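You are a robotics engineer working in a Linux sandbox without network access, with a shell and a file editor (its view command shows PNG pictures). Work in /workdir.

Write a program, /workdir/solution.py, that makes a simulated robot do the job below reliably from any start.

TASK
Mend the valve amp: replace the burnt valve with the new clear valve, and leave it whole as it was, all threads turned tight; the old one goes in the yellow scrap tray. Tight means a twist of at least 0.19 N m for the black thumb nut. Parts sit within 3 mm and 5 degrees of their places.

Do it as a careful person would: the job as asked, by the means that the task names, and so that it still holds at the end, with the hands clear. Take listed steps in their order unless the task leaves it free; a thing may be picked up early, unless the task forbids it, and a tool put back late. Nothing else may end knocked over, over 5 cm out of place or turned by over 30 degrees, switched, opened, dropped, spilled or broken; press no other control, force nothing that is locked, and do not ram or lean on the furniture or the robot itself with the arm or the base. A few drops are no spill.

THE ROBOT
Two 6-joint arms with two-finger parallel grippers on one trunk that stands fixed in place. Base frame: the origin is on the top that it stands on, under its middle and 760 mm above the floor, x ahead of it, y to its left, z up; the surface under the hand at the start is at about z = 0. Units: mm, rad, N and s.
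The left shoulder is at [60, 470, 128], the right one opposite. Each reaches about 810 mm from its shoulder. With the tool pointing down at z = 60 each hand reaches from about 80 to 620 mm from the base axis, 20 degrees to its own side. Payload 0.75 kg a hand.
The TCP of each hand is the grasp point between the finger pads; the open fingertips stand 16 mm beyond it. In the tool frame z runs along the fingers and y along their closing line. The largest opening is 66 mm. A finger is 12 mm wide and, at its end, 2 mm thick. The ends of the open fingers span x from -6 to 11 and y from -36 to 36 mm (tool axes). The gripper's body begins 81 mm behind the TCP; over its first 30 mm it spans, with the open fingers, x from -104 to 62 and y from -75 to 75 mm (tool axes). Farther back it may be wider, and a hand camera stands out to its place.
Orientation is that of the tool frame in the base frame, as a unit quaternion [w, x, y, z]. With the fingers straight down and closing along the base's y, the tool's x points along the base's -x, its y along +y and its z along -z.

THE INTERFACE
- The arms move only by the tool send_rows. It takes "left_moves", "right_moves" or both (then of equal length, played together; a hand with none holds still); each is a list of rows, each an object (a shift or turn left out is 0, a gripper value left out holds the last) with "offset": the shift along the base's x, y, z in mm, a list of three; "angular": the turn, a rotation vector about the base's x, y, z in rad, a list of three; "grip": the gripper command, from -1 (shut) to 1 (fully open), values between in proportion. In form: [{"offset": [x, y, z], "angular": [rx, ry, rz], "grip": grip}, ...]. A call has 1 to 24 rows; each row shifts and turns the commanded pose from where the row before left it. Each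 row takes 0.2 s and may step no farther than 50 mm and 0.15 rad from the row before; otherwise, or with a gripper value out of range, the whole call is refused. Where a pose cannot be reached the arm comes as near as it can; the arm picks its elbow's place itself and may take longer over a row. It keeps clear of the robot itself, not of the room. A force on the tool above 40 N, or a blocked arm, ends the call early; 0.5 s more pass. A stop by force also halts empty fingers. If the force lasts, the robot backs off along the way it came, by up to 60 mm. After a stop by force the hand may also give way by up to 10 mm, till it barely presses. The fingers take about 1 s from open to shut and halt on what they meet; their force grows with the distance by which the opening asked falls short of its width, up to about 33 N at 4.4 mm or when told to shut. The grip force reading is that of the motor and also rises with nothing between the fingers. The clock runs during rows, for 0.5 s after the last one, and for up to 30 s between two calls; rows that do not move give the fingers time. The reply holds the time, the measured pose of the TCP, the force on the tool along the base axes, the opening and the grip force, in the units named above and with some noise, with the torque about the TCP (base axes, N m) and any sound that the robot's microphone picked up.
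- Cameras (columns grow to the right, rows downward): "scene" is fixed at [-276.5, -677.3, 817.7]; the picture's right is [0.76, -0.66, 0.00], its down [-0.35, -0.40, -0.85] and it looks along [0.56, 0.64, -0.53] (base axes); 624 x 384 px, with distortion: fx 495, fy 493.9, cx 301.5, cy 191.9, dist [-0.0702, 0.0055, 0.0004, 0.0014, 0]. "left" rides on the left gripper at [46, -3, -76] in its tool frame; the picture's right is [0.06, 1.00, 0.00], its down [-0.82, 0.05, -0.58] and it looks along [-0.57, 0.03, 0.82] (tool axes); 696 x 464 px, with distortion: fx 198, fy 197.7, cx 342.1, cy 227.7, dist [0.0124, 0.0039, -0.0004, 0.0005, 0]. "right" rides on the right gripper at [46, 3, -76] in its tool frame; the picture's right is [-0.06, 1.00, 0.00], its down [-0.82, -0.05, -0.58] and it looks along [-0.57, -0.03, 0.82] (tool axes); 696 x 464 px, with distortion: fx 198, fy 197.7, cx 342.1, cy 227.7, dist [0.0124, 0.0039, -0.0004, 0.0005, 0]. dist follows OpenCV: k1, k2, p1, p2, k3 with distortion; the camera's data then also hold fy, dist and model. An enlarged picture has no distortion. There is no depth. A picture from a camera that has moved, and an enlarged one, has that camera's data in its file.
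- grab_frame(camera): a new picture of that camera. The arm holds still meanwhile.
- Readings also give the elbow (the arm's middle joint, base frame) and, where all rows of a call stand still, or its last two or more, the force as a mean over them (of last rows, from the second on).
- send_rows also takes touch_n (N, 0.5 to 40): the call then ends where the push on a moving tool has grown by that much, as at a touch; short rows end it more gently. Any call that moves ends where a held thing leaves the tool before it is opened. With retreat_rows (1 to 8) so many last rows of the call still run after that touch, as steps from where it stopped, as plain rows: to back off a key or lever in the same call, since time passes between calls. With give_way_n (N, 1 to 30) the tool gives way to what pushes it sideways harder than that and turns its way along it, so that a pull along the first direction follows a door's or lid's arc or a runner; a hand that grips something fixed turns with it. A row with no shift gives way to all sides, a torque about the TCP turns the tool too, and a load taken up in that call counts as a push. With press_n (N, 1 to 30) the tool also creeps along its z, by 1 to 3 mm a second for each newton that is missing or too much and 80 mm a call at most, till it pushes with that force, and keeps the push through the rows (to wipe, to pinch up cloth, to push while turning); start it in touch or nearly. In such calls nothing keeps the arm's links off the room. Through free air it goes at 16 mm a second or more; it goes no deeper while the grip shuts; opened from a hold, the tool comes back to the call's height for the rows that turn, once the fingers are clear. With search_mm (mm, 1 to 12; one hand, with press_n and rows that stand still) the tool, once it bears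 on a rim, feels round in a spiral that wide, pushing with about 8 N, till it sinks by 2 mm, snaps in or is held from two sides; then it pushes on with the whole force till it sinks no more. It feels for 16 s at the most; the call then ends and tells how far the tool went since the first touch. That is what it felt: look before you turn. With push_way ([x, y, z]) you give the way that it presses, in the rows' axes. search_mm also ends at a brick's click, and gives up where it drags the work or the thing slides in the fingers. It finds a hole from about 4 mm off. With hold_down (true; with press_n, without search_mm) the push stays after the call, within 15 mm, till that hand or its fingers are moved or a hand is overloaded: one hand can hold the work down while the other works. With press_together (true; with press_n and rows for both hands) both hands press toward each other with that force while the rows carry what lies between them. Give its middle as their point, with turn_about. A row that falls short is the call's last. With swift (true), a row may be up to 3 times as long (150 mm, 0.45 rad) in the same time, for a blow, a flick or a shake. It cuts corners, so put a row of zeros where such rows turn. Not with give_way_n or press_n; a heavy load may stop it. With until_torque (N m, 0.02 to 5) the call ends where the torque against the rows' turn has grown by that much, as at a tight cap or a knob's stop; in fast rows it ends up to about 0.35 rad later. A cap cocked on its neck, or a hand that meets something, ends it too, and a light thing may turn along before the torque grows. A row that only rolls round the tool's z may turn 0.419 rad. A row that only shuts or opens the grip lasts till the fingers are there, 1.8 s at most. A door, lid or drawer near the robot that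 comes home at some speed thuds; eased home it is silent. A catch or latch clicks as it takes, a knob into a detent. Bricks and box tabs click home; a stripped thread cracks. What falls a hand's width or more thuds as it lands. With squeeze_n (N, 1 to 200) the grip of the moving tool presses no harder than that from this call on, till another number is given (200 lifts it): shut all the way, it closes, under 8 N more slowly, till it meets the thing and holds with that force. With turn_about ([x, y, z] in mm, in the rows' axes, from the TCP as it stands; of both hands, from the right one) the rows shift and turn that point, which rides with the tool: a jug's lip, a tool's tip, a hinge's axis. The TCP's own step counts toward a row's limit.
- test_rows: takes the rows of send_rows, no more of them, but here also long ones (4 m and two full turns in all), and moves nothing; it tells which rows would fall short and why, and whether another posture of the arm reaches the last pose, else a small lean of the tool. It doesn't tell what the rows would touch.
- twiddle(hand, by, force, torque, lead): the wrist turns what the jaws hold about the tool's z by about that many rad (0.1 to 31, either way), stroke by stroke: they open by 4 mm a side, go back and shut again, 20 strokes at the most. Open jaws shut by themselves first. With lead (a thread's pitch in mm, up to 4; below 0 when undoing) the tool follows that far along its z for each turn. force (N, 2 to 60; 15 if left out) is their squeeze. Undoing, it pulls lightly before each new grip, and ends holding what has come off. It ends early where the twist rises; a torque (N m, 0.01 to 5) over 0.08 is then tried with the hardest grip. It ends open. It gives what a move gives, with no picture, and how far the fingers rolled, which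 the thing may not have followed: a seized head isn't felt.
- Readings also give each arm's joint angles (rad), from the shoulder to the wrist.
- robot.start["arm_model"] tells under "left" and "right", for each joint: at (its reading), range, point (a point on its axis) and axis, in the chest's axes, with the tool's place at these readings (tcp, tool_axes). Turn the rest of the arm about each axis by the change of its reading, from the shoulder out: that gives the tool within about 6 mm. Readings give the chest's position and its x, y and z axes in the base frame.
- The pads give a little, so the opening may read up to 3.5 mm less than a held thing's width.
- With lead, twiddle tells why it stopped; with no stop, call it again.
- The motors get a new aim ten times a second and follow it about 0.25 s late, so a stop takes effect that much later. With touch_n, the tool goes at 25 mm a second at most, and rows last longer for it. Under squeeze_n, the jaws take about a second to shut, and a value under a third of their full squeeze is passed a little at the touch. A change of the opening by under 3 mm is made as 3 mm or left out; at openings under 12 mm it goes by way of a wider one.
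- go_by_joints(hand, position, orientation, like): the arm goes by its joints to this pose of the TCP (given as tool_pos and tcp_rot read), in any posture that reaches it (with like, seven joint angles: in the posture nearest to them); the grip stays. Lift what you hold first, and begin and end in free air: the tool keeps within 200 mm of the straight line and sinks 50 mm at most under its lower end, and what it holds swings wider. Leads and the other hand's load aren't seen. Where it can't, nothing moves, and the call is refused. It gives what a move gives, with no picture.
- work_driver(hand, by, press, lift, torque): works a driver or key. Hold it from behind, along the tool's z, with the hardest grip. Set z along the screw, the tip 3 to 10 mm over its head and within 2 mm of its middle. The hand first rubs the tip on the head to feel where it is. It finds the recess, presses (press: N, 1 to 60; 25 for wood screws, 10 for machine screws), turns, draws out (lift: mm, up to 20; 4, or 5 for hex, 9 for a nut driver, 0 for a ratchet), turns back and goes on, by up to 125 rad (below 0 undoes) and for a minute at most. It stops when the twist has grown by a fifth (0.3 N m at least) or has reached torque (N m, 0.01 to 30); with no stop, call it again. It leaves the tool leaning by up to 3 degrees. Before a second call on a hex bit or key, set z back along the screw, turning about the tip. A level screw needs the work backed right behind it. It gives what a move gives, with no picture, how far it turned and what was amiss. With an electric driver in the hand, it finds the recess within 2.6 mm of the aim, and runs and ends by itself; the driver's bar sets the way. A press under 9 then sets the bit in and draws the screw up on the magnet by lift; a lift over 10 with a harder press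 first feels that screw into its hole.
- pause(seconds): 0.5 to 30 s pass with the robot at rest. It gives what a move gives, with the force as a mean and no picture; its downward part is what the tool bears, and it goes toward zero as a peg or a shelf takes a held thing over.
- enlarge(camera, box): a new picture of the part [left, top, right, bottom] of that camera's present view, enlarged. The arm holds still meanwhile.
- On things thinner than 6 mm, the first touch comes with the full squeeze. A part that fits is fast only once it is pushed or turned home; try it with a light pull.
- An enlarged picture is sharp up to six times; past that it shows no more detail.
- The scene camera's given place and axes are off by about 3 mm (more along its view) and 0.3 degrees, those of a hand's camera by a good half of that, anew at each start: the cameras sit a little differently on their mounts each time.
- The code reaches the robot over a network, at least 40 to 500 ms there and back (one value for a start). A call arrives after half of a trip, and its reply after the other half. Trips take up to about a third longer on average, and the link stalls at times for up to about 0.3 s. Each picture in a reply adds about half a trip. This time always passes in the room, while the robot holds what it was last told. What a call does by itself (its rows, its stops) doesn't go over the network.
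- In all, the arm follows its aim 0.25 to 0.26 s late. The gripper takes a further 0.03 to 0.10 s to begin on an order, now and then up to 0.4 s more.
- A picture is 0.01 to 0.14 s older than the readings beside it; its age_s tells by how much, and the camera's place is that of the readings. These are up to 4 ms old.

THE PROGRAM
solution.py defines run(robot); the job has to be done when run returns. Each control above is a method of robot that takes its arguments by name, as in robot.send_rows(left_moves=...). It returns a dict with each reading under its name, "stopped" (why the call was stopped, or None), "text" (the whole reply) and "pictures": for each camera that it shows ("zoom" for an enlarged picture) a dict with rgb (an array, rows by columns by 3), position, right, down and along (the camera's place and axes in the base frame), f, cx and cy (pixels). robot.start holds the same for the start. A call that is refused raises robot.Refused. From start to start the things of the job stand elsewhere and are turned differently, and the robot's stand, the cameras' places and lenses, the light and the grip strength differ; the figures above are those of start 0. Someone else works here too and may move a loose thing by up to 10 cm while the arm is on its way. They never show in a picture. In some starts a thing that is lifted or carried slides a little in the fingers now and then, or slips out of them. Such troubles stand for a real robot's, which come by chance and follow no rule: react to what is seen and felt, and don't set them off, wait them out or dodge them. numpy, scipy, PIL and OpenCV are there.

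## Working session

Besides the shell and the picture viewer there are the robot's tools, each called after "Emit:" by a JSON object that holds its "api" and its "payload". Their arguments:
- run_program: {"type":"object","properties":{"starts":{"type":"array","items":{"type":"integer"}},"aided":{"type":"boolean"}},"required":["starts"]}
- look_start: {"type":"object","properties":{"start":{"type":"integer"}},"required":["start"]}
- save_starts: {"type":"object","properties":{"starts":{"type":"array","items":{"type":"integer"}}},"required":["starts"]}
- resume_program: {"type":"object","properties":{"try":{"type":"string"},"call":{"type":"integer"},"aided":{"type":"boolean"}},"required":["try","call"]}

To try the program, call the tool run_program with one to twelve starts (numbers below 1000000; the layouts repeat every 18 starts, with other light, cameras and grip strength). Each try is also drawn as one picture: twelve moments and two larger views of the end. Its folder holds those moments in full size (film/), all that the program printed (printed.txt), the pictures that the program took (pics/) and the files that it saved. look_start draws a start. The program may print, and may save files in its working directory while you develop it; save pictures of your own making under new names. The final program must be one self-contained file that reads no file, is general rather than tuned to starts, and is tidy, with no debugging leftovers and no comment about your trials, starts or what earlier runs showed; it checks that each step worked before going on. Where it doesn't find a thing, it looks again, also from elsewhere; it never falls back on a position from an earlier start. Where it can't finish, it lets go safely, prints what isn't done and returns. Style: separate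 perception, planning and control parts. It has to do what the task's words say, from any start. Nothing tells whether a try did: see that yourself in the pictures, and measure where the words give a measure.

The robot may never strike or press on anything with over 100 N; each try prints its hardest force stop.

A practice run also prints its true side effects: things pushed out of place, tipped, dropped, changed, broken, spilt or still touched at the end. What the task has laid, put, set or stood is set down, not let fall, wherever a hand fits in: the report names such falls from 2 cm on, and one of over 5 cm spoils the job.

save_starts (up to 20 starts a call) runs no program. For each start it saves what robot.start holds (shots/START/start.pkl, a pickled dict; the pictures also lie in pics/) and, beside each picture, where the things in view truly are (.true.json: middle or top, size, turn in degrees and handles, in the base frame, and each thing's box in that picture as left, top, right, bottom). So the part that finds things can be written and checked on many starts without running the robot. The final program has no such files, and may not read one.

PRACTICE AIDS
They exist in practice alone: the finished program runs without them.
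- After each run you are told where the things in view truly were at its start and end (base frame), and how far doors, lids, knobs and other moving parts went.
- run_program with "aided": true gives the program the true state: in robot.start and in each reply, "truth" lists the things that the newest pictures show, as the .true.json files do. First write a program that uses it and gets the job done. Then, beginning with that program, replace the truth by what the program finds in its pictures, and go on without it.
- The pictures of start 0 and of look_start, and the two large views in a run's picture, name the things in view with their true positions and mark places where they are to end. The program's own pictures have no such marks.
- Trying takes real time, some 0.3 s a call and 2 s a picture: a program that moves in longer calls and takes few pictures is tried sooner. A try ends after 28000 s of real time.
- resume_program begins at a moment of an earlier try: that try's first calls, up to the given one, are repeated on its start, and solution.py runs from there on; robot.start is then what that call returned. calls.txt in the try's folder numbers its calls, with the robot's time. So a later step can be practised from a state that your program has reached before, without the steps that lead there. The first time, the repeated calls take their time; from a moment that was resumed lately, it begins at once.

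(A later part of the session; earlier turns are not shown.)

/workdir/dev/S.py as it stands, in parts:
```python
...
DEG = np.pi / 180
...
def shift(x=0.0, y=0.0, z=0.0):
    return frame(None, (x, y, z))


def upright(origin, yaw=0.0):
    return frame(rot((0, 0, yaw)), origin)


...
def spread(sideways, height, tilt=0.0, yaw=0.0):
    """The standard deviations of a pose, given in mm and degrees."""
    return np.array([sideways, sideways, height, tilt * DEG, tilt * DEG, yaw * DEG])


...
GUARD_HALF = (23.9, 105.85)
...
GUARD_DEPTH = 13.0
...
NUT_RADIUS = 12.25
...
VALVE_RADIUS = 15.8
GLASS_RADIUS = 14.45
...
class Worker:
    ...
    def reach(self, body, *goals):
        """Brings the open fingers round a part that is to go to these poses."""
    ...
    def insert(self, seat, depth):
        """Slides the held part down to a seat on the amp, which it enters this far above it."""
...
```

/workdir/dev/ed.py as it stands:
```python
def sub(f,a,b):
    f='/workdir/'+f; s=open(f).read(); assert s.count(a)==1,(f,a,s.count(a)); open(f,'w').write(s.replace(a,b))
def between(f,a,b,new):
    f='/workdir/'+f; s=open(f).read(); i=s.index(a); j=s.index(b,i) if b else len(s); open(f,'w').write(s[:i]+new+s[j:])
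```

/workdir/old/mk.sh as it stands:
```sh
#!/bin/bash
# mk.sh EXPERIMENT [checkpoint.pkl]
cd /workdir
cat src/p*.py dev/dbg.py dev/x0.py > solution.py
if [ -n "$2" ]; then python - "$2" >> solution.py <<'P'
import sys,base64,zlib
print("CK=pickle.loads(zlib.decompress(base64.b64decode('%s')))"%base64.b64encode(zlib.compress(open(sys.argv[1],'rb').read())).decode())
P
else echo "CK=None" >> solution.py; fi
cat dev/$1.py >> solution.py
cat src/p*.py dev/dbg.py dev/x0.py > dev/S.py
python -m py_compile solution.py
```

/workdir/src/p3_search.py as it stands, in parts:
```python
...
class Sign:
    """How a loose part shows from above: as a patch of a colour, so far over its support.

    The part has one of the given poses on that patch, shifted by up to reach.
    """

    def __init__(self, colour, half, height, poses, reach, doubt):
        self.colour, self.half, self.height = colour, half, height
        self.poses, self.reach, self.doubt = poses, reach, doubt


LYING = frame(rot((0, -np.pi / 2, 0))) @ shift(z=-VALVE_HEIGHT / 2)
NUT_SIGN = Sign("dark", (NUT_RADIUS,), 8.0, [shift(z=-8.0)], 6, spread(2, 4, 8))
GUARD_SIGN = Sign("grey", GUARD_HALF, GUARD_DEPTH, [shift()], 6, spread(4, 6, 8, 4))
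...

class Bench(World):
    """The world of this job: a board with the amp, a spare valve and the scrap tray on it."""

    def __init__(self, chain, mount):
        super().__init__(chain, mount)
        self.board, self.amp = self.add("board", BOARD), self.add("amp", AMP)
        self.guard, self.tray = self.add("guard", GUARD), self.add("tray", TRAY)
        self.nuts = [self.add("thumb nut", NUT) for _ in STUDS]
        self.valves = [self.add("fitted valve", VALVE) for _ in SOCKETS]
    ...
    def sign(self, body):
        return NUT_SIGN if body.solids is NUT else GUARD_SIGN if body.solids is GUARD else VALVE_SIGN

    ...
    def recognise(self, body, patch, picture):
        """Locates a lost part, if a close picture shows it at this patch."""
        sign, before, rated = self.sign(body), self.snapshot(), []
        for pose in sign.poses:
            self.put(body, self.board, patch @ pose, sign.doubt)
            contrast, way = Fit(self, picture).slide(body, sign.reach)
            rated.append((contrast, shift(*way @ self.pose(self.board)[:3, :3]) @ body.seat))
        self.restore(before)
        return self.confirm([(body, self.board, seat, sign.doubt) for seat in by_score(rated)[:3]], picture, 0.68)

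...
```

```bash
cd /workdir && head -c 29000 src/p6_job.py
```

```text
class Worker:
    """The skills of the arm that does the job: looking, searching, carrying, picking, placing and inserting."""

    NUDGES = [(0, 0), (0, 0)] + [(r * np.cos(a), r * np.sin(a)) for r in (1.2, 2.4) for a in np.arange(4) * np.pi / 2 + r]

    def __init__(self, robot, side):
        self.arm = Arm(robot, side)
        self.bench = self.arm.bench
        self.planner = Planner(self.bench)

    def check_hold(self):
        body = self.bench.held
        if body and self.arm.opening < self.planner.hold(body).width - 8:
            self.bench.lose(body)
            raise Trouble(f"the {body.name} has left the fingers")

    def look(self, closely_at=None):
        """Updates the bench from a new picture, and from an enlarged one of the given part if that is small."""
        self.check_hold()
        fit = self.bench.update(self.arm.picture())
        if closely_at not in (None, self.bench.guard):
            middle = apply(self.bench.pose(closely_at), closely_at.solids[0].points.mean(0))
            fit = self.bench.update(self.arm.close_up(middle))
        return fit

    def expect(self, body, fit, share=0.55):
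        """Gives a part up for lost unless the fit shows it."""
        if not fit.shows(body, share):
            self.bench.lose(body)
            raise Trouble(f"the {body.name} is not where it should be")

    def spot(self, body):
        """Looks for a lost part in the present view, closely at each likely place."""
        bench, picture = self.bench, self.look().picture
        if body is bench.tray:
            return bench.find_tray(picture)
        return bench.recall(body, self.arm.close_up(bench.middle(body))) or any(
            bench.recognise(body, patch, self.arm.close_up((bench.pose(bench.board) @ patch)[:3, 3]))
            for patch in bench.patches(body, picture))

    def locate(self, body):
        """Searches for a part, if it is lost, from one view after another."""
        if body.located or self.spot(body):
            return
        for view in self.planner.search_views(body):
            self.travel(view)
            if self.spot(body):
                return
        raise Trouble(f"the {body.name} is nowhere to be seen")

    def go(self, *corners):
        poses = self.planner.way(self.arm.pose, *corners)
        arrived = not poses or self.arm.follow(poses)
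        self.check_hold()
        if not arrived:
            raise Trouble("the arm was stopped on its way")

    def travel(self, goal):
        """Goes up, across and down to the goal."""
        arm, planner = self.arm, self.planner
        end = planner.over(goal)
        wrist = planner.joints(planner.within_reach(end))[5]
        if abs(wrist - arm.joints[5]) > 1:
            self.go(planner.over(arm.pose))
            arm.roll_to(wrist, step=0.2 if self.bench.held is self.bench.guard else 0.41)
        self.go(planner.over(arm.pose), end, goal)

    def retreat(self):
        """Lets go of all but a carried part, and rises into free air from whatever state a trouble has left."""
        arm = self.arm
        with suppress(Trouble):
            self.check_hold()
        if not self.bench.held:
            arm.grip(arm.opening + 16)
        arm.rise(max(self.planner.transit_height() - arm.pose[2, 3], 0))
        arm.sync()
        self.check_hold()

    def reach(self, body, *goals):
        """Brings the open fingers round a part that is to go to these poses."""
        arm, hold = self.arm, self.planner.hold(body)
        self.locate(body)
        grip = self.planner.grip(body, *goals)
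        self.travel(raised(self.bench.pose(body) @ grip, hold.hover))
        arm.grip(hold.opening)
        self.bench.loosen(body, spread(0.3, 0))
        self.expect(body, self.look(body))
        arm.glide(raised(self.bench.pose(body) @ grip, hold.hover - 17), 8)
        arm.glide(self.bench.pose(body) @ grip, 6)
        self.expect(body, self.look(), 0.35)
        arm.settle(self.bench.pose(body) @ grip, 0.7)

    def clasp(self, body, squeeze):
        self.arm.grip(0, squeeze_n=squeeze)
        if abs(self.arm.opening - self.planner.hold(body).width) > 4.5:
            self.bench.lose(body)
            raise Trouble(f"the fingers did not shut on the {body.name}")

    def pick(self, body, *goals):
        self.reach(body, *goals)
        self.clasp(body, self.planner.hold(body).squeeze)
        self.bench.take(body)

    def lift(self, height):
        """Draws the held part straight up out of its place, and sees that it came along."""
        arm, body, start = self.arm, self.bench.held, self.arm.pose
        arm.glide(raised(start, height), 3, free=False)
        arm.glide(raised(arm.pose, 20), 10)
        if not self.look().shows(body, 0.4):
            arm.glide(start, 5, free=False)
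            self.bench.lose(body)
            raise Trouble(f"the {body.name} did not come along")

    def obtain(self, body, height, *goals):
        """Picks a part up from wherever it is, unless the hand has it already."""
        if body is not self.bench.held:
            self.pick(body, *goals)
            self.lift(height)

    def release(self, support, seat, doubt):
        """Lets go of the held part, which now has this pose on a support, and looks at it from above."""
        arm, body = self.arm, self.bench.held
        hold = self.planner.hold(body)
        arm.relax()
        arm.grip(hold.opening)
        self.bench.put(body, support, seat, doubt)
        arm.glide(raised(arm.pose, hold.hover), 8)
        self.expect(body, self.look(body))

    def set_down(self, seat):
        """Sets the held part down at this seat on the board."""
        arm, bench, body = self.arm, self.bench, self.bench.held
        self.travel(self.planner.carrying(body, bench.board, raised(seat, 35)))
        self.look()
        arm.glide(self.planner.carrying(body, bench.board, raised(seat, 6)), 8)
        arm.glide(self.planner.carrying(body, bench.board, raised(seat, -2)), 2, free=False)
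        self.check_hold()
        rest = bench.pose(body, bench.board)
        if rest[2, 3] > seat[2, 3] + 5:
            raise Trouble(f"the {body.name} did not get down")
        self.release(bench.board, frame(seat[:3, :3], (*rest[:2, 3], seat[2, 3])),
                     spread(3, 3, 4) if bench.lies(body) else spread(1.5, 0.1, 0.1, 1.5 * (body is bench.guard)))

    def park(self):
        self.set_down(self.planner.parking(self.bench.held))

    def hover_to_lay(self, place):
        self.travel(raised(self.planner.laying(self.bench.held, place)[0], 50))
        return self.look().picture

    def lay(self, place):
        """Lays the valve that the hand holds upright over a place down flat on it, and backs away."""
        arm, valve = self.arm, self.bench.held
        poses = self.planner.laying(valve, place)
        arm.glide(raised(poses[0], 8), 10)
        arm.grip(0, squeeze_n=8)
        self.check_hold()
        arm.follow([raised(poses[0], 4), raised(poses[0], 1)] + [raised(pose, -2) for pose in poses], free=False)
        arm.grip(VALVE_HOLD.opening)
        self.bench.put(valve, None, frame(None, place), spread(0, 0))
        self.bench.lose(valve)
        self.go(arm.pose @ shift(z=-50), raised(poses[0], 70))

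    def insert(self, seat, depth):
        """Slides the held part down to a seat on the amp, which it enters this far above it."""
        arm, bench, body = self.arm, self.bench, self.bench.held

        def aim(height, nudge=(0, 0)):
            return self.planner.carrying(body, bench.amp, shift(*nudge, height) @ seat)

        self.travel(aim(depth + 25))
        self.look(body)
        for nudge in self.NUDGES:
            arm.glide(aim(depth + 6, nudge), 6)
            self.look(body)
            tip = apply(bench.pose(body, bench.hand), (0, 0, -self.planner.hold(body).depth))
            arm.settle(aim(depth, nudge), 0.35, tip, above=4)
            arm.sink(bench.offset(body, seat)[1] - depth + 5)
            if depth > 5 and bench.offset(body, seat)[1] < depth - 2:
                arm.glide(aim(-2), 1.5, free=False)
            self.look()
            beside, height, turn = bench.offset(body, seat)
            if beside < 3 and height < depth / 2 and turn < 3 * DEG:
                return
            arm.glide(raised(arm.pose, depth + 12 - height), 3, free=False)
        raise Trouble(f"the {body.name} does not go into its place")

    def let_go(self):
        """Sets down what the hand holds, on a free place if it can, else right below; then takes the hand away."""
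        arm, bench = self.arm, self.bench
        with suppress(Trouble):
            self.retreat()
            if bench.held and bench.held.solids is VALVE and not bench.lies(bench.held):
                place = apply(bench.pose(bench.board), self.planner.parking(bench.held)[:3, 3] * (1, 1, 0))
                self.hover_to_lay(place)
                self.lay(place)
            elif bench.held:
                self.park()
        with suppress(Trouble):
            if bench.held:
                arm.rise(-arm.pose[2, 3], touch_n=5)
                bench.lose(bench.held)
            self.retreat()


# ======================================================================================
# The job
# ======================================================================================

class Job(Worker):
    """The steps of the repair. Each one checks its own result, and can be taken up again after a trouble."""

    ATTEMPTS = 5
    TIGHT = 0.19
    LEAD = THREAD_PITCH / (2 * np.pi)

    def __init__(self, robot):
        pictures = [Picture(robot.start["pictures"][camera]) for camera in ("scene", "left", "right")]
        self.mats = by_score([mat for picture in pictures for mat in find_mats(picture, picture.pose)])
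        super().__init__(robot, "right" if self.mats and self.mats[0][1, 3] < 0 else "left")
        self.burnt, self.socket = None, None

    def steps(self):
        return [("find the amp and the tray", self.prepare),
                ("take off the first thumb nut", lambda: self.remove_nut(0)),
                ("take off the second thumb nut", lambda: self.remove_nut(1)),
                ("take off the guard", self.remove_guard),
                ("tell which valve is burnt", self.inspect),
                ("pull the burnt valve", self.pull_valve),
                ("lay the burnt valve in the scrap tray", self.scrap),
                ("plug in the new valve", self.fit_valve),
                ("put the guard back", self.fit_guard),
                ("screw the first thumb nut tight", lambda: self.fit_nut(0)),
                ("screw the second thumb nut tight", lambda: self.fit_nut(1)),
                ("take the hand away", self.withdraw)]

    def attempt(self, step):
        """Does a step; after a trouble it backs off, takes a new look at the board and tries again."""
        for count in range(self.ATTEMPTS):
            try:
                if count:
                    self.retreat()
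                    self.survey()
                step()
                return True
            except Trouble as trouble:
                print(f"Trouble: {trouble}.")
        return False

    def survey(self):
        """Makes sure where the board and the amp are, from as many views as it takes."""
        arm, bench, planner = self.arm, self.bench, self.planner
        if not bench.held:
            arm.grip(66)
        mats = [bench.pose(bench.board)] if bench.amp.located else self.mats[:2]
        views = [view for mat in mats for view in planner.overviews(mat)] + list(planner.sweep())
        for view in views:
            self.travel(view)
            picture = arm.picture()
            if bench.discover(picture):
                return
            for closer in [view for mat in bench.mats(picture)[:1] for view in planner.overviews(mat)][:1]:
                self.travel(closer)
                if bench.discover(arm.picture()):
                    return
        raise Trouble("the amp is not to be seen")

    def prepare(self):
        if not self.bench.amp.located:
            self.arm.sync()
            self.survey()
        self.locate(self.bench.tray)

    def nut_seat(self, index, height=0.0):
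        return shift(*STUDS[index], GUARD_HEIGHT + height)

    def nut_height(self, index):
        return np.clip(self.bench.offset(self.bench.nuts[index], self.nut_seat(index))[1], 0, THREAD_LENGTH)

    def on_stud(self, index):
        nut = self.bench.nuts[index]
        self.locate(nut)
        return self.bench.sits(nut, self.nut_seat(index), THREAD_LENGTH + 4)

    def regrip(self, nut, wrist, squeeze):
        """Opens, rolls the wrist to this angle, and shuts on the nut again, in line with its stud."""
        arm, bench = self.arm, self.bench
        arm.grip(NUT_HOLD.opening + 10)
        arm.roll_to(wrist)
        self.expect(nut, self.look(), 0.45)
        arm.settle(bench.pose(nut) @ pointing_down((0, 0, NUT_HOLD.height), yaw_of(bench.pose(bench.hand, nut))), 0.9)
        arm.relax()
        self.clasp(nut, squeeze)

    def turn_nut(self, index, angle, step=0.41, **options):
        """Turns the gripped nut, positive to tighten, and follows it along the thread. Gives the angle turned."""
        arm, before = self.arm, self.arm.joints[5]
        whole = arm.roll(angle, step, **options)
        turned = before - arm.joints[5]
        height = np.clip(self.nut_height(index) - turned * self.LEAD, 0, THREAD_LENGTH)
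        self.bench.put(self.bench.nuts[index], self.bench.amp, self.nut_seat(index, height), spread(0.1, 0.3))
        if not whole:
            raise Trouble("a thumb nut does not turn freely")
        return turned

    def comes_off(self, nut):
        """Pulls lightly at the gripped nut, and takes it along if it follows."""
        arm, bench, start = self.arm, self.bench, self.arm.pose
        bench.take(nut)
        arm.glide(raised(start, 6), 2, free=False)
        if arm.pose[2, 3] > start[2, 3] + 3:
            self.lift(10)
            return True
        bench.put(nut, *bench.taken_from, spread(0.1, 0.3))
        arm.bear(start, 0)
        return False

    def unscrew(self, index):
        """Turns a nut off its stud, till it comes along with the hand."""
        arm, nut = self.arm, self.bench.nuts[index]
        self.reach(nut)
        left = (THREAD_LENGTH - self.nut_height(index)) / self.LEAD
        if left < 2 * np.pi:
            self.clasp(nut, NUT_HOLD.squeeze)
            if self.comes_off(nut):
                return
        for stroke in range(14):
            self.regrip(nut, -arm.WRIST_RANGE, NUT_HOLD.squeeze if stroke else 200)
            if not stroke:
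                left += self.turn_nut(index, -0.5, 0.05)
            left += self.turn_nut(index, arm.joints[5] - arm.WRIST_RANGE)
            if left < 0 and self.comes_off(nut):
                return
        raise Trouble("a thumb nut does not come off")

    def remove_nut(self, index):
        if self.on_stud(index):
            self.unscrew(index)
        self.obtain(self.bench.nuts[index], 10)
        self.park()

    def remove_guard(self):
        self.obtain(self.bench.guard, 20)
        self.park()

    def inspect(self):
        """Tells the burnt valve by its dull top."""
        arm, bench = self.arm, self.bench
        amp = bench.pose(bench.amp)
        tops = [apply(amp, (GUARD_AT[0] + x, 0, SOCKET_HEIGHT + VALVE_HEIGHT)) for x in (0, -30, 20)]
        for view in self.planner.views(tops, tops[0][2] + 70, amp, 18 * DEG):
            self.travel(view)
            self.look()
            gloss = [bench.gloss(arm.close_up(apply(bench.pose(valve), (0, 0, 45)), 4), valve) for valve in bench.valves]
            if min(gloss) < 0.6 * max(gloss):
                index = int(np.argmin(gloss))
                self.burnt, self.socket = bench.valves[index], shift(*SOCKETS[index], SOCKET_HEIGHT)
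                self.burnt.name = "burnt valve"
                return
        raise Trouble("neither valve looks burnt")

    def pull_valve(self):
        arm, bench, valve = self.arm, self.bench, self.burnt
        self.locate(valve)
        if not bench.sits(valve, self.socket, PIN_LENGTH):
            return
        self.pick(valve)
        line, free = arm.pose, CONTACT_LENGTH - bench.offset(valve, self.socket)[1]
        for force in range(8, 65, 4):
            pulled = arm.bear(line, -force)
            self.check_hold()
            if arm.pose[2, 3] > line[2, 3] + max(free, 0) + 2:
                bench.loosen(valve, spread(3, 3, 5))
                arm.glide(raised(line, max(arm.pose[2, 3] - line[2, 3], PIN_LENGTH) + 4), 3, free=False)
                return self.lift(5)
            if not pulled:
                break
        arm.relax()
        bench.lose(valve)
        raise Trouble("the burnt valve does not come out")

    def scrap(self):
        bench, planner, valve, tray = self.bench, self.planner, self.burnt, self.bench.tray
        self.locate(valve)
        if bench.in_tray(valve):
            return
        self.obtain(valve, 15)
        for view in planner.views([bench.pose(tray)[:3, 3]], 200):
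            self.travel(view)
        bench.lose(tray)
        self.locate(tray)
        if bench.lies(valve):
            flat = bench.pose(tray, bench.board) @ shift(z=TRAY_FLOOR + VALVE_RADIUS)
            self.set_down(planner.flat_seat(valve, flat))
            return
        if bench.tray_floor(self.hover_to_lay(apply(bench.pose(tray), TRAY_FLOOR * UP)))[0] < 0.7:
            bench.lose(tray)
            raise Trouble("the tray is not where it should be")
        self.lay(apply(bench.pose(tray), TRAY_FLOOR * UP))
        if bench.tray_floor(self.look().picture)[1] < 0.05:
            raise Trouble("the burnt valve does not show in the tray")

    def stand_up(self, valve):
        """Stands a fallen valve in its block again, so that it can be taken from above."""
        bench = self.bench
        self.obtain(valve, 10)
        seat = self.planner.seat(valve, bench.amp, bench.pose(bench.board, bench.amp) @ shift(*BLOCK_AT, BLOCK_HEIGHT))
        self.insert(seat, PIN_LENGTH)
        self.release(bench.board, bench.pose(valve, bench.board), spread(1.0, 1.0, 2.0))

    def fit_valve(self):
        arm, bench, valve = self.arm, self.bench, self.bench.spare
        self.locate(valve)
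        if tilt_of(bench.pose(valve, bench.hand if valve is bench.held else None)) > 30 * DEG:
            self.stand_up(valve)
        if bench.sits(valve, self.socket, CONTACT_LENGTH + 1):
            self.pick(valve)
            seat = self.socket @ upright((0, 0, 0), yaw_of(bench.pose(valve, bench.amp)))
        else:
            self.obtain(valve, 15, bench.pose(bench.amp) @ self.socket)
            seat = self.socket
            self.insert(raised(seat, CONTACT_LENGTH), PIN_LENGTH - CONTACT_LENGTH)
        line = self.planner.carrying(valve, bench.amp, seat)
        for force in range(12, 65, 4):
            if not arm.bear(line, force) or arm.push > 33:
                break
            if arm.heard("snap"):
                arm.bear(line, force - 4)
                break
        bench.loosen(valve, spread(0, 2))
        arm.bear(line, 0)
        self.look()
        self.release(bench.amp, bench.pose(valve, bench.amp), spread(0.5, 1.0, 1.0))
        beside, height, turn = bench.offset(valve, seat)
        if beside > 2 or height > 2 or turn > 4 * DEG:
            raise Trouble("the new valve is not home")

    def fit_guard(self):
        bench, guard = self.bench, self.bench.guard
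        seat = shift(*GUARD_AT, GUARD_HEIGHT)
        self.obtain(guard, 15 if guard.parent is bench.amp else 5)
        seat = self.planner.turned(guard, bench.amp, seat, count=2)[0]
        self.insert(seat, STUD_HEIGHT - GUARD_HEIGHT + GUARD_PLATE)
        self.release(bench.amp, bench.pose(guard, bench.amp), spread(1.0, 1.0, 0.5, 0.5))
        beside, height, turn = bench.offset(guard, seat)
        if beside > 2.5 or height > 2 or turn > 2 * DEG:
            raise Trouble("the guard does not lie on its posts")
        bench.put(guard, bench.amp, seat, spread(0.7, 0.05, 0.05, 0.4))

    def fit_nut(self, index):
        arm, bench, nut = self.arm, self.bench, self.bench.nuts[index]
        if self.on_stud(index):
            self.reach(nut)
            left = self.nut_height(index) / self.LEAD - 4.0
        else:
            seat = self.nut_seat(index, THREAD_LENGTH)
            self.obtain(nut, 5)
            self.insert(self.planner.seat(nut, bench.amp, seat), STUD_HEIGHT - seat[2, 3])
            arm.relax()
            bench.put(nut, bench.amp, seat, spread(0.3, 0.3))
            left = THREAD_LENGTH / self.LEAD - 1.0
        while left > 0.2:
            self.regrip(nut, arm.WRIST_RANGE, NUT_HOLD.squeeze)
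            left -= self.turn_nut(index, min(left, arm.joints[5] + arm.WRIST_RANGE), until_torque=0.3)
        self.tighten(index)
        arm.grip(NUT_HOLD.opening)
        arm.glide(raised(arm.pose, NUT_HOLD.hover), 8)
        bench.loosen(nut, spread(0, 1))
        self.expect(nut, self.look(nut))
        if self.nut_height(index) > 1.5:
            raise Trouble("a thumb nut is stuck above the guard")

    def tighten(self, index):
        """Turns a nut on in small steps till its twist, beyond the wrist's own friction, is well over tight."""
        arm, twists = self.arm, []
        for _ in range(4):
            self.regrip(self.bench.nuts[index], 2.0, 200)
            while arm.joints[5] > -2.0:
                friction = min(np.median(twists[:6]), 0.2) if twists else 0.2
                recent = np.array(twists[-4:] or [0.0]) - friction
                if recent[-1] > 1.75 * self.TIGHT or recent.min() > 1.25 * self.TIGHT:
                    return
                self.turn_nut(index, 0.07 if recent[-1] > 0.08 else 0.15)
                twists.append(arm.twist)
        raise Trouble("a thumb nut does not get tight")

    def withdraw(self):
        self.go(raised(self.arm.pose, max(330 - self.arm.pose[2, 3], 0)))


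def run(robot):
    job = Job(robot)
    steps = job.steps()
    for number, (_, step) in enumerate(steps):
        if not job.attempt(step):
            job.let_go()
            print("Not done: " + "; ".join(name for name, _ in steps[number:]) + ".")
            return
    print("The amp is mended.")
```

```bash
cd /workdir && cat dev/mk.sh dev/lg.sh; ls dev; cat dev/dbg.py 2>/dev/null | head -220; cat dev/ed.py; cat dev/t11.py
```

```text
#!/bin/bash
# mk.sh [-c checkpoint.pkl] [-s last step] [-x experiment]
cd /workdir
cat src/p*.py dev/dbg.py > dev/S.py; cp dev/S.py solution.py
while getopts c:s:x:d: o; do case $o in
c) python - "$OPTARG" >> solution.py <<'P'
import sys,base64,zlib
print("CK=zlib.decompress(base64.b64decode('%s'))"%base64.b64encode(zlib.compress(open(sys.argv[1],'rb').read())).decode())
P
;;
s) echo "STOP_AFTER=$OPTARG" >> solution.py;;
d) echo "DROPS=$OPTARG" >> solution.py;;
x) cat dev/$OPTARG.py >> solution.py;;
esac; done
python -m py_compile solution.py
#!/bin/bash
# lg.sh RUN [width]
awk '/^      lag/{printf " |%s", substr($0,10); next} /^   (bear|turned|T )/{printf " /%s", $0; next} {printf "\n%s", $0}' /workdir/runs/$1/log.txt | sed 's/  */ /g' | cut -c1-${2:-220}
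S.py
dbg.py
ed.py
lg.sh
mk.sh
mont.py
plot.py
shares.py
slides.py
t1.py
t10.py
t11.py
t2.py
t3.py
t4.py
t5.py
t6.py
t7.py
t8.py
t9.py
v.py
x1.py


# ---------------------------------------------------------------- development only
import pickle, base64, zlib, time, io, traceback
from PIL import Image
np.set_printoptions(precision=2,suppress=True,linewidth=170)
class Log:
    f=None; n=0; truth=None; job=None; save=True
def log(*a):
    if Log.f is None: Log.f=open('log.txt','w')
    print(*a,file=Log.f,flush=True)
def six(T): return np.r_[T[:3,3],np.degrees(rotvec(T[:3,:3]))]
def tsix(T): return np.r_[T[:3,3],np.degrees(rotvec(T[:3,:3]@pointing_down((0,0,0),yaw_of(T))[:3,:3].T))[:2],np.degrees(yaw_of(T))]
def dsix(d): return np.r_[d[:3],np.degrees(d[3:])]
def fm(v,p=1): return '['+' '.join(('%.*f'%(p,x)) for x in v)+']'
class Spy:
    def __init__(s,robot,first=0): s.r=robot; s.start=robot.start; s.Refused=robot.Refused; Log.n=first; Log.truth=robot.start.get('truth')
    def __getattr__(s,name):
        f=getattr(s.r,name)
        def call(**k):
            r=f(**k); Log.n+=1
            if r.get('truth'): Log.truth=r['truth']
            if name not in('grab_frame','enlarge'):
                side='right' if 'right_moves' in k or k.get('hand')=='right' else 'left'
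                rows=k.get(side+'_moves'); a=name
                if rows:
                    a='%dr %s %.2f'%(len(rows),fm(np.sum([w.get('offset',[0,0,0]) for w in rows],0)),np.sum([w.get('angular',[0,0,0]) for w in rows],0)[2])
                    if 'grip' in rows[0]: a+=' g%.0f'%((rows[0]['grip']+1)*33)
                    a+=''.join(' %s=%s'%(x,y) for x,y in k.items() if not x.endswith('_moves'))
                log('#%d'%Log.n,a,'t',r.get('t'),'p',fm(r[side+'_tool_pos']),'J6 %.3f'%r[side+'_joint angles'][6],'F',fm(r[side+'_wrist_force']),'T',fm(r[side+'_torque'],2),'op',r.get(side+'_opening'),r.get(side+'_grip_force'),
                    ('STOP '+r['stopped'][:110]) if r['stopped'] else '',{x:y for x,y in r.items() if x not in KNOWN and not x.startswith(('left_','right_','left joints','right joints','stopped'))} or '')
            return r
        return call
KNOWN={'stopped','text','t','chest position','chest axes','pictures','truth','taken'}
def draw(fit,fn=None,k=1):
    im=np.clip(fit.picture.rgb,0,255).astype(np.uint8)
    if k!=1: im=cv2.resize(im,None,fx=k,fy=k,interpolation=cv2.INTER_CUBIC)
    lay=fit.world.layout(fit.state)
    for e in fit.edges:
        err,_,noise=fit.misfit(e,lay); uv=e.pixels+err[:,None]*e.normals
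        for a,g in zip(uv,e.found&(abs(err)<2*noise)):
            x,y=np.round((a+.5)*k-.5).astype(int); im[max(y,0):y+2,max(x,0):x+2]=(0,255,0) if g else (255,0,255)
    if fn: Image.fromarray(im).save(fn)
    return im
G=globals()
class Pk(pickle.Pickler):
    def persistent_id(s,o):
        if isinstance(o,Spy): return '@robot'
        if isinstance(o,type) and G.get(o.__name__) is o and o.__module__==Body.__module__: return o.__name__
        for n in('BOARD','AMP','GUARD','NUT','VALVE','TRAY'):
            if o is G[n]: return n
def dumps(o):
    b=io.BytesIO(); Pk(b).dump(o); return b.getvalue()
def loads(data,robot=None):
    class U(pickle.Unpickler):
        def persistent_load(s,n): return robot if n=='@robot' else G[n]
    return U(io.BytesIO(data)).load()
def save_look(world,pic,tag=''):
    if not Log.save: return
    name='L%03d%s'%(Log.n,tag)
    Image.fromarray(pic.rgb.astype(np.uint8)).save(name+'.png',compress_level=1)
    open(name+'.pkl','wb').write(dumps(dict(world=world,truth=Log.truth,pic={k:v for k,v in pic.__dict__.items() if k!='rgb'})))
def load_look(name):
    d=loads(open(name+'.pkl','rb').read()); p=Picture.__new__(Picture); p.__dict__.update(d['pic']); p.rgb=np.array(Image.open(name+'.png').convert('RGB'),np.float32); p.truth=d['truth']
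    return d['world'],p
def checkpoint(job,step):
    a=job.arm; r,w=a.reply,getattr(a,'whole',None); a.reply={k:v for k,v in r.items() if k!='pictures'}; a.whole=None
    open('ck%03d.pkl'%Log.n,'wb').write(dumps(dict(job=job,n=Log.n,step=step))); a.reply,a.whole=r,w
def short(b,w): return {'thumb nut':'nut%d'%(b is w.nuts[1]),'fitted valve':'v%d'%(b is w.valves[1]),'burnt valve':'burnt','new valve':'new'}.get(b.name,b.name)
def truth(*names):
    for t in (Log.truth or []):
        if any(n in t['name'] for n in names): log('   T',t['name'],t.get('centre',t.get('top')),t.get('yaw'),t.get('tilt'))
def instrument():
    def after(cls,name,report,before=None):
        f=getattr(cls,name)
        def g(s,*a,**k):
            m=before(s,*a) if before else None
            r=f(s,*a,**k); report(s,m,r,*a); return r
        setattr(cls,name,g)
    def pre(w,pic,*a):
        save_look(w,pic); return w.pose(w.hand,w.amp)
    def post(w,h0,fit,pic):
        held=[b for b in w.parts if b.parent is w.hand]
        log('#%d look'%Log.n,' '.join('%s:%d/%.2f'%(short(b,w),*fit.agreement(b)) for b in w.parts if fit.agreement(b)[0]>7),'| hand',fm(tsix(w.pose(w.hand,w.amp))),'corr',fm(dsix(gap(h0,w.pose(w.hand,w.amp)))),
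            *(('| held',fm(six(w.pose(held[0],w.amp))),'grip',fm(tsix(w.pose(w.hand,held[0])))) if held else ()))
        if held:
            p=w.pose(held[0])[:3,3]; c=[t for t in (Log.truth or []) if held[0].name.split()[-1] in t['name'] and 'centre' in t and 'amp' not in t['name']]
            if c: t=min(c,key=lambda t: norm(np.array(t['centre'][:2])-p[:2])); log('   T',t['name'],t['centre'],t['yaw'],t['tilt'])
    after(Bench,'update',post,pre)
    after(Bench,'discover',lambda w,m,r,p: log('   discover',r,fm(six(w.pose(w.board))),fm(six(w.pose(w.amp,w.board))),fm(np.degrees(w.state[:6]))),lambda w,p: save_look(w,p,'d'))
    after(Bench,'find_tray',lambda w,m,r,p: log('   tray',r,fm(six(w.pose(w.tray,w.board)))))
    after(Bench,'gloss',lambda w,m,r,p,v: log('   gloss',short(v,w),r),lambda w,p,v: save_look(w,p,'g'))
    after(Bench,'tray_floor',lambda w,m,r,p: log('   tray_floor',r),lambda w,p: save_look(w,p,'t'))
    after(Bench,'patches',lambda w,m,r,b,p: log('   patches',short(b,w),[fm((w.pose(w.board)@x)[:3,3],0) for x in r]),lambda w,b,p: save_look(w,p,'s'))
    after(Bench,'confirm',lambda w,m,r,pl,p,sh: r and (log('   confirm',r,fm(six(w.pose(pl[0][0]))),'mid',fm(w.middle(pl[0][0]))),truth(pl[0][0].name.split()[-1])),lambda w,pl,p,sh: save_look(w,p,'c'))
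    after(Fit,'shows',lambda f,m,r,b,*a: r or log('   not shown',short(b,f.world),'%d/%.2f'%f.agreement(b)))
    after(Arm,'settle',lambda a,m,r,goal,tol,tip=(0,0,0),*k: log('   settled',fm(dsix(gap(a.pose,goal))),'beside %.2f'%a.fine_steps(goal,tip)[3],'sag',fm(a.friction.state[:,0]*1e3,0),'play',fm(a.friction.state[:,1]*1e3,0)))
    after(Arm,'send',lambda a,m,r,*k: log('      lag',fm(a.lag()*1e3,0)))
    after(Arm,'bear',lambda a,m,r,line,force: log('   bear',force,fm(dsix(gap(a.pose,line)))))
    after(Bench,'offset',lambda w,m,r,b,seat: log('   offset',short(b,w),'%.1f %.1f %.1f'%(r[0],r[1],r[2]/DEG)))
    for n in('travel','reach','lift','release','park','insert','regrip','retreat','survey','spot','lay','let_go','stand_up'):
        for cls in(Worker,Job):
            if n in cls.__dict__: after(cls,n,lambda *a: None,lambda *a,n=n: log('-',n))
    after(Job,'turn_nut',lambda j,m,r,*a: log('   turned %.3f twist %.2f'%(r,j.arm.twist)))
    go=Worker.go
    def dropping(s,*corners):
        b=s.bench.held
        if b and Log.step in DROPS:
            kind,amount=DROPS.pop(Log.step); arm=s.arm; log('** TEST',kind,amount)
            if kind=='drop': arm.glide(raised(arm.pose,amount),10)
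            if kind=='mid': go(s,*corners[:-2],moved(s.planner.over(arm.pose),gap(s.planner.over(arm.pose),s.planner.over(corners[-1]))*amount))
            arm.grip(arm.opening+14); arm.call('pause',seconds=1.5); arm.grip(0); s.check_hold()
        return go(s,*corners)
    Worker.go=dropping
    steps=Job.steps
    def numbered(job):
        Log.job=job
        def wrap_step(i,name,f):
            def g():
                log('== STEP',i,name,'call',Log.n); checkpoint(job,i); Log.step=i
                if i>STOP_AFTER: raise SystemError('stop')
                try: f()
                except Trouble as e: log('!! TROUBLE',type(e).__name__,e); raise
            return g
        return [(n,wrap_step(i,n,f)) for i,(n,f) in enumerate(steps(job))][Log.first:]
    Job.steps=numbered
Log.first=0; Log.step=-1; DROPS={}; STOP_AFTER=99; CK=None; EXPERIMENT=None
plain_run=run
def run(robot):
    instrument(); t0=time.process_time()
    if CK:
        spy=Spy(robot); d=loads(CK,spy); Log.n=d['n']; Log.first=d['step']; job=d['job']
        if 'left_tool_pos' in robot.start: job.arm.reply=robot.start
        Job.__new__=lambda cls,r: job; Job.__init__=lambda s,r: None
    else: spy=Spy(robot)
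    try:
        if EXPERIMENT: EXPERIMENT(job if CK else Job(spy))
        else: plain_run(spy)
    except SystemError: pass
    except Exception: log(traceback.format_exc()); print(traceback.format_exc()[-600:])
    log('cpu',time.process_time()-t0)
def sub(f,a,b):
    f='/workdir/'+f; s=open(f).read(); assert s.count(a)==1,(f,a,s.count(a)); open(f,'w').write(s.replace(a,b))
def between(f,a,b,new):
    f='/workdir/'+f; s=open(f).read(); i=s.index(a); j=s.index(b,i) if b else len(s); open(f,'w').write(s[:i]+new+s[j:])
import sys; sys.path.insert(0,'/workdir/dev'); from S import *
import glob,time
def zoomed(w,p,point,zoom=3.):
    """a stand-in for enlarge(), resampled from the whole picture"""
    d=apply(inverse(w.pose(w.camera)),point); d/=norm(d); x=np.cross([0,1,0],d); x/=norm(x); R=np.column_stack([x,np.cross(d,x),d])
    q=Picture.__new__(Picture); q.__dict__.update(p.__dict__); q.focal=p.focal*zoom; q.centre=p.size/2; q.dist=np.zeros(5); q.lens=frame(R)
    u,v=np.meshgrid(np.arange(p.size[0]),np.arange(p.size[1])); rays=np.stack([(u-q.centre[0])/q.focal[0],(v-q.centre[1])/q.focal[1],np.ones(u.shape)],-1)*100
    q.rgb=p.colours(p.project(rays@R.T)); return q
if __name__=='__main__':
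  shows=Fit.shows; last={}
  def sh(f,b,*a): last['a']=f.agreement(b); last['f']=draw(f); last['m']=f.world.middle(b); return shows(f,b,*a)
  Fit.shows=sh; ims=[]
  for f in sorted(glob.glob(sys.argv[1]))[:int(sys.argv[2])]:
    w,p=load_look(f[:-4]); b=[b for b in w.bodies if b.solids and not b.located][0]; out=[]; t=time.time()
    for patch in w.patches(b,p):
        pt=(w.pose(w.board)@patch)[:3,3]; snap=w.snapshot(); r=w.recognise(b,patch,zoomed(w,p,pt)); out.append('%s%s%d/%.2f'%('OK'*r,fm(last['m'],0),*last['a'])); w.restore(snap)
        if last['a'][1]>0.6: ims.append(last['f'][132:332,248:448])
    print(f[-9:-4],short(b,w),*out,'%.0fs'%(time.time()-t))
  ims+=[0*ims[0]]*(-len(ims)%7); Image.fromarray(np.vstack([np.hstack(ims[i:i+7]) for i in range(0,len(ims),7)])).save('v/m.png')
```

```bash
cd /workdir && python - <<'E'
import sys; sys.path.insert(0,'dev')
from ed import *
sub('src/p3_search.py','''    The part has one of the given poses on that patch, shifted by up to reach.
    """

    def __init__(self, colour, half, height, poses, reach, doubt):
        self.colour, self.half, self.height = colour, half, height
        self.poses, self.reach, self.doubt = poses, reach, doubt
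''','''    The part has one of the given poses on that patch, shifted by up to reach. It counts as found
    where the given share of its outline lies on edges.
    """

    def __init__(self, colour, half, height, poses, reach, doubt, share):
        self.colour, self.half, self.height = colour, half, height
        self.poses, self.reach, self.doubt, self.share = poses, reach, doubt, share
''')
between('src/p3_search.py','NUT_SIGN =','class Bench','''NUT_SIGN = Sign("dark", (NUT_RADIUS,), 8.0, [shift(z=-8.0)], 6, spread(2, 4, 8), 0.68)
GUARD_SIGN = Sign("grey", GUARD_HALF, GUARD_DEPTH, [shift()], 6, spread(4, 6, 8, 4), 0.68)
VALVE_SIGN = Sign("dark", (GLASS_RADIUS,), VALVE_RADIUS,
                  [upright((0, 0, 0), yaw * DEG) @ LYING @ shift(z=16) for yaw in range(0, 360, 6)],
                  18, spread(2, 3, 4), 0.56)


''')
sub('src/p3_search.py','picture, 0.68)','picture, sign.share)')
E
bash dev/mk.sh
```

```text
(no output)
```

Emit:
{"api": "run_program", "payload": {"starts": [10,14,17], "aided": true}}

```text
start 10: the program ran to its end; ended at 895 s after 520 calls; force stops 0; side effects: none; picture: runs/033_start10/film.png
truly, at the start (base frame, mm): red valve amp middle [258.0, 150.0, 88.0], turned -90.0 degrees; steel valve guard middle [240.0, 150.0, 146.0], turned -90.0 degrees; clear valve middle [240.0, 186.0, 103.0], turned -90.0 degrees; clear valve middle [220.0, -35.0, 54.0], turned -90.0 degrees; black thumb nut middle [240.0, 242.0, 158.0], turned -90.0 degrees; black thumb nut middle [240.0, 58.0, 158.0], turned -90.0 degrees; burnt valve middle [240.0, 114.0, 103.0], turned -90.0 degrees; amp scrap top [309.0, -82.0, 15.0], turned -90.0 degrees; valve amp leaflet middle [464.0, 356.0, 133.0], turned -90.0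 degrees; music box lid middle [268.0, -630.0, 80.0], turned to -0.0 degrees (shut 0.0, open 100.0); coffee mill crank middle [490.0, -383.0, 101.0], turned to 0.0 degrees (shut 0.0, open 360.0); coffee bean jar middle [470.0, -470.0, 50.0], turned -90.0 degrees; music box crank middle [280.0, -657.0, 40.0], turned to 0.0 degrees (shut 0.0, open 360.0); music box middle [270.0, -630.0, 38.0], turned -90.0 degrees; coffee pot middle [270.0, -263.0, 45.0], turned 90.0 degrees; tea glass middle [450.0, -620.0, 43.0], turned 90.0 degrees
truly, at the end (base frame, mm): red valve amp middle [258.0, 151.0, 88.0], turned -90.0 degrees; steel valve guard middle [239.0, 151.0, 145.0], turned -90.0 degrees; clear valve middle [240.0, 187.0, 103.0], turned -90.0 degrees; clear valve middle [239.0, 115.0, 103.0], turned -87.0 degrees; black thumb nut middle [240.0, 243.0, 158.0], turned -165.0 degrees; black thumb nut middle [239.0, 59.0, 158.0], turned -162.0 degrees; burnt valve middle [306.0, -73.0, 31.0], turned -173.0 degrees; amp scrap top [309.0, -82.0, 15.0], turned -90.0 degrees; music box lid middle [268.0, -630.0, 80.0], turned to -0.0 degrees (shut 0.0, open 100.0); coffee mill crank middle [490.0, -383.0, 101.0], turned to 0.0 degrees (shut 0.0, open 360.0); coffee bean jar middle [470.0, -470.0, 50.0], turned -90.0 degrees; repair work board middle [265.0, 151.0, 13.0], turned -90.0 degrees; music box crank middle [280.0, -657.0, 40.0], turned to 0.0 degrees (shut 0.0, open 360.0); music box middle [270.0, -630.0, 38.0], turned -90.0 degrees; coffee pot middle [270.0, -263.0, 45.0], turned 90.0 degrees; soda stand head middle [530.0, 70.0, 385.0], slid to 0.0 (shut 0.0, open 150.0)
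truly, parts that move: music box lid turns from 0 (shut) to 100 (open) degrees: -0 at the start, -0 to -0 on the way, -0 at the end; coffee mill crank turns from 0 (shut) to 360 (open) degrees: 0 at the start, 0 to 0 on the way, 0 at the end; music box crank turns from 0 (shut) to 360 (open) degrees: 0 at the start, 0 to 0 on the way, 0 at the end; soda stand head slides from 0 (shut) to 150 (open) mm: 0 at the start, 0 to 0 on the way, 0 at the end; soda siphon stand gas button slides from 0 (shut) to 6 (open) mm: -0 at the start, -0 to -0 on the way, -0 at the end
The amp is mended.

start 14: the program ran to its end; ended at 753 s after 517 calls; force stops 0; side effects: none; picture: runs/033_start14/film.png
truly, at the start (base frame, mm): red valve amp middle [258.0, 150.0, 88.0], turned -90.0 degrees; steel valve guard middle [240.0, 150.0, 146.0], turned -90.0 degrees; clear valve middle [240.0, 186.0, 103.0], turned -90.0 degrees; clear valve middle [220.0, -35.0, 54.0], turned -90.0 degrees; black thumb nut middle [240.0, 242.0, 158.0], turned -90.0 degrees; black thumb nut middle [240.0, 58.0, 158.0], turned -90.0 degrees; burnt valve middle [240.0, 114.0, 103.0], turned -90.0 degrees; amp scrap top [309.0, -82.0, 15.0], turned -90.0 degrees; valve amp leaflet middle [464.0, 356.0, 133.0], turned -90.0 degrees; music box lid middle [268.0, -630.0, 80.0], turned to -0.0 degrees (shut 0.0, open 100.0); coffee mill crank middle [490.0, -383.0, 101.0], turned to 0.0 degrees (shut 0.0, open 360.0); coffee bean jar middle [470.0, -470.0, 50.0], turned -90.0 degrees; coffee pot middle [270.0, -263.0, 45.0], turned 90.0 degrees; music box crank middle [280.0, -657.0, 40.0], turned to 0.0 degrees (shut 0.0, open 360.0); music box middle [270.0, -630.0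, 38.0], turned -90.0 degrees; tea glass middle [450.0, -620.0, 43.0], turned 90.0 degrees
truly, at the end (base frame, mm): red valve amp middle [257.0, 151.0, 88.0], turned -90.0 degrees; steel valve guard middle [240.0, 150.0, 145.0], turned -90.0 degrees; clear valve middle [239.0, 187.0, 103.0], turned -90.0 degrees; clear valve middle [239.0, 115.0, 103.0], turned -89.0 degrees; black thumb nut middle [239.0, 243.0, 158.0], turned -166.0 degrees; black thumb nut middle [239.0, 59.0, 158.0], turned -176.0 degrees; burnt valve middle [311.0, -72.0, 31.0], turned -172.0 degrees; amp scrap top [309.0, -83.0, 15.0], turned -90.0 degrees; music box lid middle [268.0, -630.0, 80.0], turned to -0.0 degrees (shut 0.0, open 100.0); coffee mill crank middle [490.0, -383.0, 101.0], turned to 0.0 degrees (shut 0.0, open 360.0); coffee bean jar middle [470.0, -470.0, 50.0], turned -90.0 degrees; coffee pot middle [270.0, -263.0, 45.0], turned 90.0 degrees; repair work board middle [265.0, 150.0, 13.0], turned -90.0 degrees; soda stand head middle [530.0, 70.0, 385.0], slid to 0.0 (shut 0.0, open 150.0); music box crank middle [280.0, -657.0, 40.0], turned to 0.0 degrees (shut 0.0, open 360.0); music box middle [270.0, -630.0, 38.0], turned -90.0 degrees
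truly, parts that move: music box lid turns from 0 (shut) to 100 (open) degrees: -0 at the start, -0 to -0 on the way, -0 at the end; coffee mill crank turns from 0 (shut) to 360 (open) degrees: 0 at the start, 0 to 0 on the way, 0 at the end; music box crank turns from 0 (shut) to 360 (open) degrees: 0 at the start, 0 to 0 on the way, 0 at the end; soda stand head slides from 0 (shut) to 150 (open) mm: 0 at the start, 0 to 0 on the way, 0 at the end
The amp is mended.

start 17: the program ran to its end; ended at 645 s after 479 calls; force stops 0; side effects: none; picture: runs/033_start17/film.png
truly, at the start (base frame, mm): red valve amp middle [258.0, 150.0, 88.0], turned -90.0 degrees; steel valve guard middle [240.0, 150.0, 146.0], turned -90.0 degrees; clear valve middle [240.0, 186.0, 103.0], turned -90.0 degrees; clear valve middle [220.0, -35.0, 54.0], turned -90.0 degrees; black thumb nut middle [240.0, 242.0, 158.0], turned -90.0 degrees; black thumb nut middle [240.0, 58.0, 158.0], turned -90.0 degrees; burnt valve middle [240.0, 114.0, 103.0], turned -90.0 degrees; amp scrap top [309.0, -82.0, 15.0], turned -90.0 degrees; music box lid middle [268.0, -630.0, 80.0], turned to -0.0 degrees (shut 0.0, open 100.0); coffee mill crank middle [490.0, -383.0, 101.0], turned to 0.0 degrees (shut 0.0, open 360.0); coffee bean jar middle [470.0, -470.0, 50.0], turned -90.0 degrees; music box crank middle [280.0, -657.0, 40.0], turned to 0.0 degrees (shut 0.0, open 360.0); music box middle [270.0, -630.0, 38.0], turned -90.0 degrees; coffee pot middle [270.0, -263.0, 45.0], turned 90.0 degrees; valve amp leaflet middle [464.0, 356.0, 133.0], turned -90.0 degrees; tea glass middle [450.0, -620.0, 43.0], turned 90.0 degrees
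truly, at the end (base frame, mm): red valve amp middle [258.0, 150.0, 88.0], turned -90.0 degrees; steel valve guard middle [240.0, 151.0, 145.0], turned -90.0 degrees; clear valve middle [240.0, 186.0, 103.0], turned -90.0 degrees; clear valve middle [240.0, 114.0, 103.0], turned -90.0 degrees; black thumb nut middle [240.0, 242.0, 158.0], turned -149.0 degrees; black thumb nut middle [240.0, 58.0, 158.0], turned -134.0 degrees; burnt valve middle [311.0, -71.0, 31.0], turned -173.0 degrees; amp scrap top [309.0, -82.0, 15.0], turned -90.0 degrees; music box lid middle [268.0, -630.0, 80.0], turned to -0.0 degrees (shut 0.0, open 100.0); coffee mill crank middle [490.0, -383.0, 101.0], turned to 0.0 degrees (shut 0.0, open 360.0); coffee bean jar middle [470.0, -470.0, 50.0], turned -90.0 degrees; repair work board middle [265.0, 150.0, 13.0], turned -90.0 degrees; music box crank middle [280.0, -657.0, 40.0], turned to 0.0 degrees (shut 0.0, open 360.0); music box middle [270.0, -630.0, 38.0], turned -90.0 degrees; soda stand head middle [530.0, 70.0, 385.0], slid to 0.0 (shut 0.0, open 150.0); coffee pot middle [270.0, -263.0, 45.0], turned 90.0 degrees
truly, parts that move: music box lid turns from 0 (shut) to 100 (open) degrees: -0 at the start, -0 to -0 on the way, -0 at the end; coffee mill crank turns from 0 (shut) to 360 (open) degrees: 0 at the start, 0 to 0 on the way, 0 at the end; music box crank turns from 0 (shut) to 360 (open) degrees: 0 at the start, 0 to 0 on the way, 0 at the end; soda stand head slides from 0 (shut) to 150 (open) mm: 0 at the start, 0 to 0 on the way, 0 at the end; soda siphon stand gas button slides from 0 (shut) to 6 (open) mm: -0 at the start, -0 to -0 on the way, -0 at the end
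The amp is mended.
```

```bash
cd /workdir && for r in 10 14 17; do echo "=== $r"; grep -E "STEP|TROUBLE|tray|not shown|confirm|patches|cpu|gloss" runs/033_start$r/log.txt | cut -c1-160; done
```

```text
=== 10
== STEP 0 find the amp and the tray call 0
   tray True [31.8 -239.8 0.0 -0.0 -0.0 7.5]
== STEP 1 take off the first thumb nut call 5
== STEP 2 take off the second thumb nut call 82
== STEP 3 take off the guard call 156
== STEP 4 tell which valve is burnt call 178
   gloss v0 0.04892584681510925
   gloss v1 0.239905446767807
== STEP 5 pull the burnt valve call 182
== STEP 6 lay the burnt valve in the scrap tray call 203
   tray True [43.6 -226.4 0.4 -0.1 0.1 0.1]
   tray_floor (np.float32(1.0), np.float64(0.0))
   tray_floor (np.float32(0.956516), np.float64(0.1550474065811489))
== STEP 7 plug in the new valve call 213
   not shown new 52/0.37
== STEP 8 put the guard back call 252
== STEP 9 screw the first thumb nut tight call 287
== STEP 10 screw the second thumb nut tight call 395
== STEP 11 take the hand away call 519
cpu 30.161600401
=== 14
== STEP 0 find the amp and the tray call 0
   tray True [28.5 -245.9 0.0 -0.0 0.0 93.4]
== STEP 1 take off the first thumb nut call 5
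== STEP 2 take off the second thumb nut call 84
== STEP 3 take off the guard call 159
== STEP 4 tell which valve is burnt call 181
   gloss v0 0.05669591575860977
   gloss v1 0.24401015043258667
== STEP 5 pull the burnt valve call 185
== STEP 6 lay the burnt valve in the scrap tray call 209
   tray True [44.8 -227.9 -0.1 -0.1 -0.2 90.1]
   tray_floor (np.float32(1.0), np.float64(0.0))
   tray_floor (np.float32(0.92217183), np.float64(0.18595505617977529))
== STEP 7 plug in the new valve call 219
   not shown new 52/0.60
== STEP 8 put the guard back call 262
== STEP 9 screw the first thumb nut tight call 291
== STEP 10 screw the second thumb nut tight call 409
== STEP 11 take the hand away call 516
cpu 29.538413895999998
=== 17
== STEP 0 find the amp and the tray call 0
   tray True [32.2 -233.5 0.0 0.0 0.0 68.9]
== STEP 1 take off the first thumb nut call 5
== STEP 2 take off the second thumb nut call 74
== STEP 3 take off the guard call 149
   not shown guard 418/0.43
== STEP 4 tell which valve is burnt call 170
   gloss v0 0.023403067141771317
   gloss v1 0.19540242850780487
== STEP 5 pull the burnt valve call 174
== STEP 6 lay the burnt valve in the scrap tray call 196
   tray True [45.6 -226.7 0.2 -0.1 0.0 -0.2]
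   tray_floor (np.float32(1.0), np.float64(0.007982969664715274))
   tray_floor (np.float32(0.93035394), np.float64(0.17020119630233824))
== STEP 7 plug in the new valve call 206
== STEP 8 put the guard back call 247
== STEP 9 screw the first thumb nut tight call 281
== STEP 10 screw the second thumb nut tight call 380
== STEP 11 take the hand away call 478
cpu 29.228568393
```

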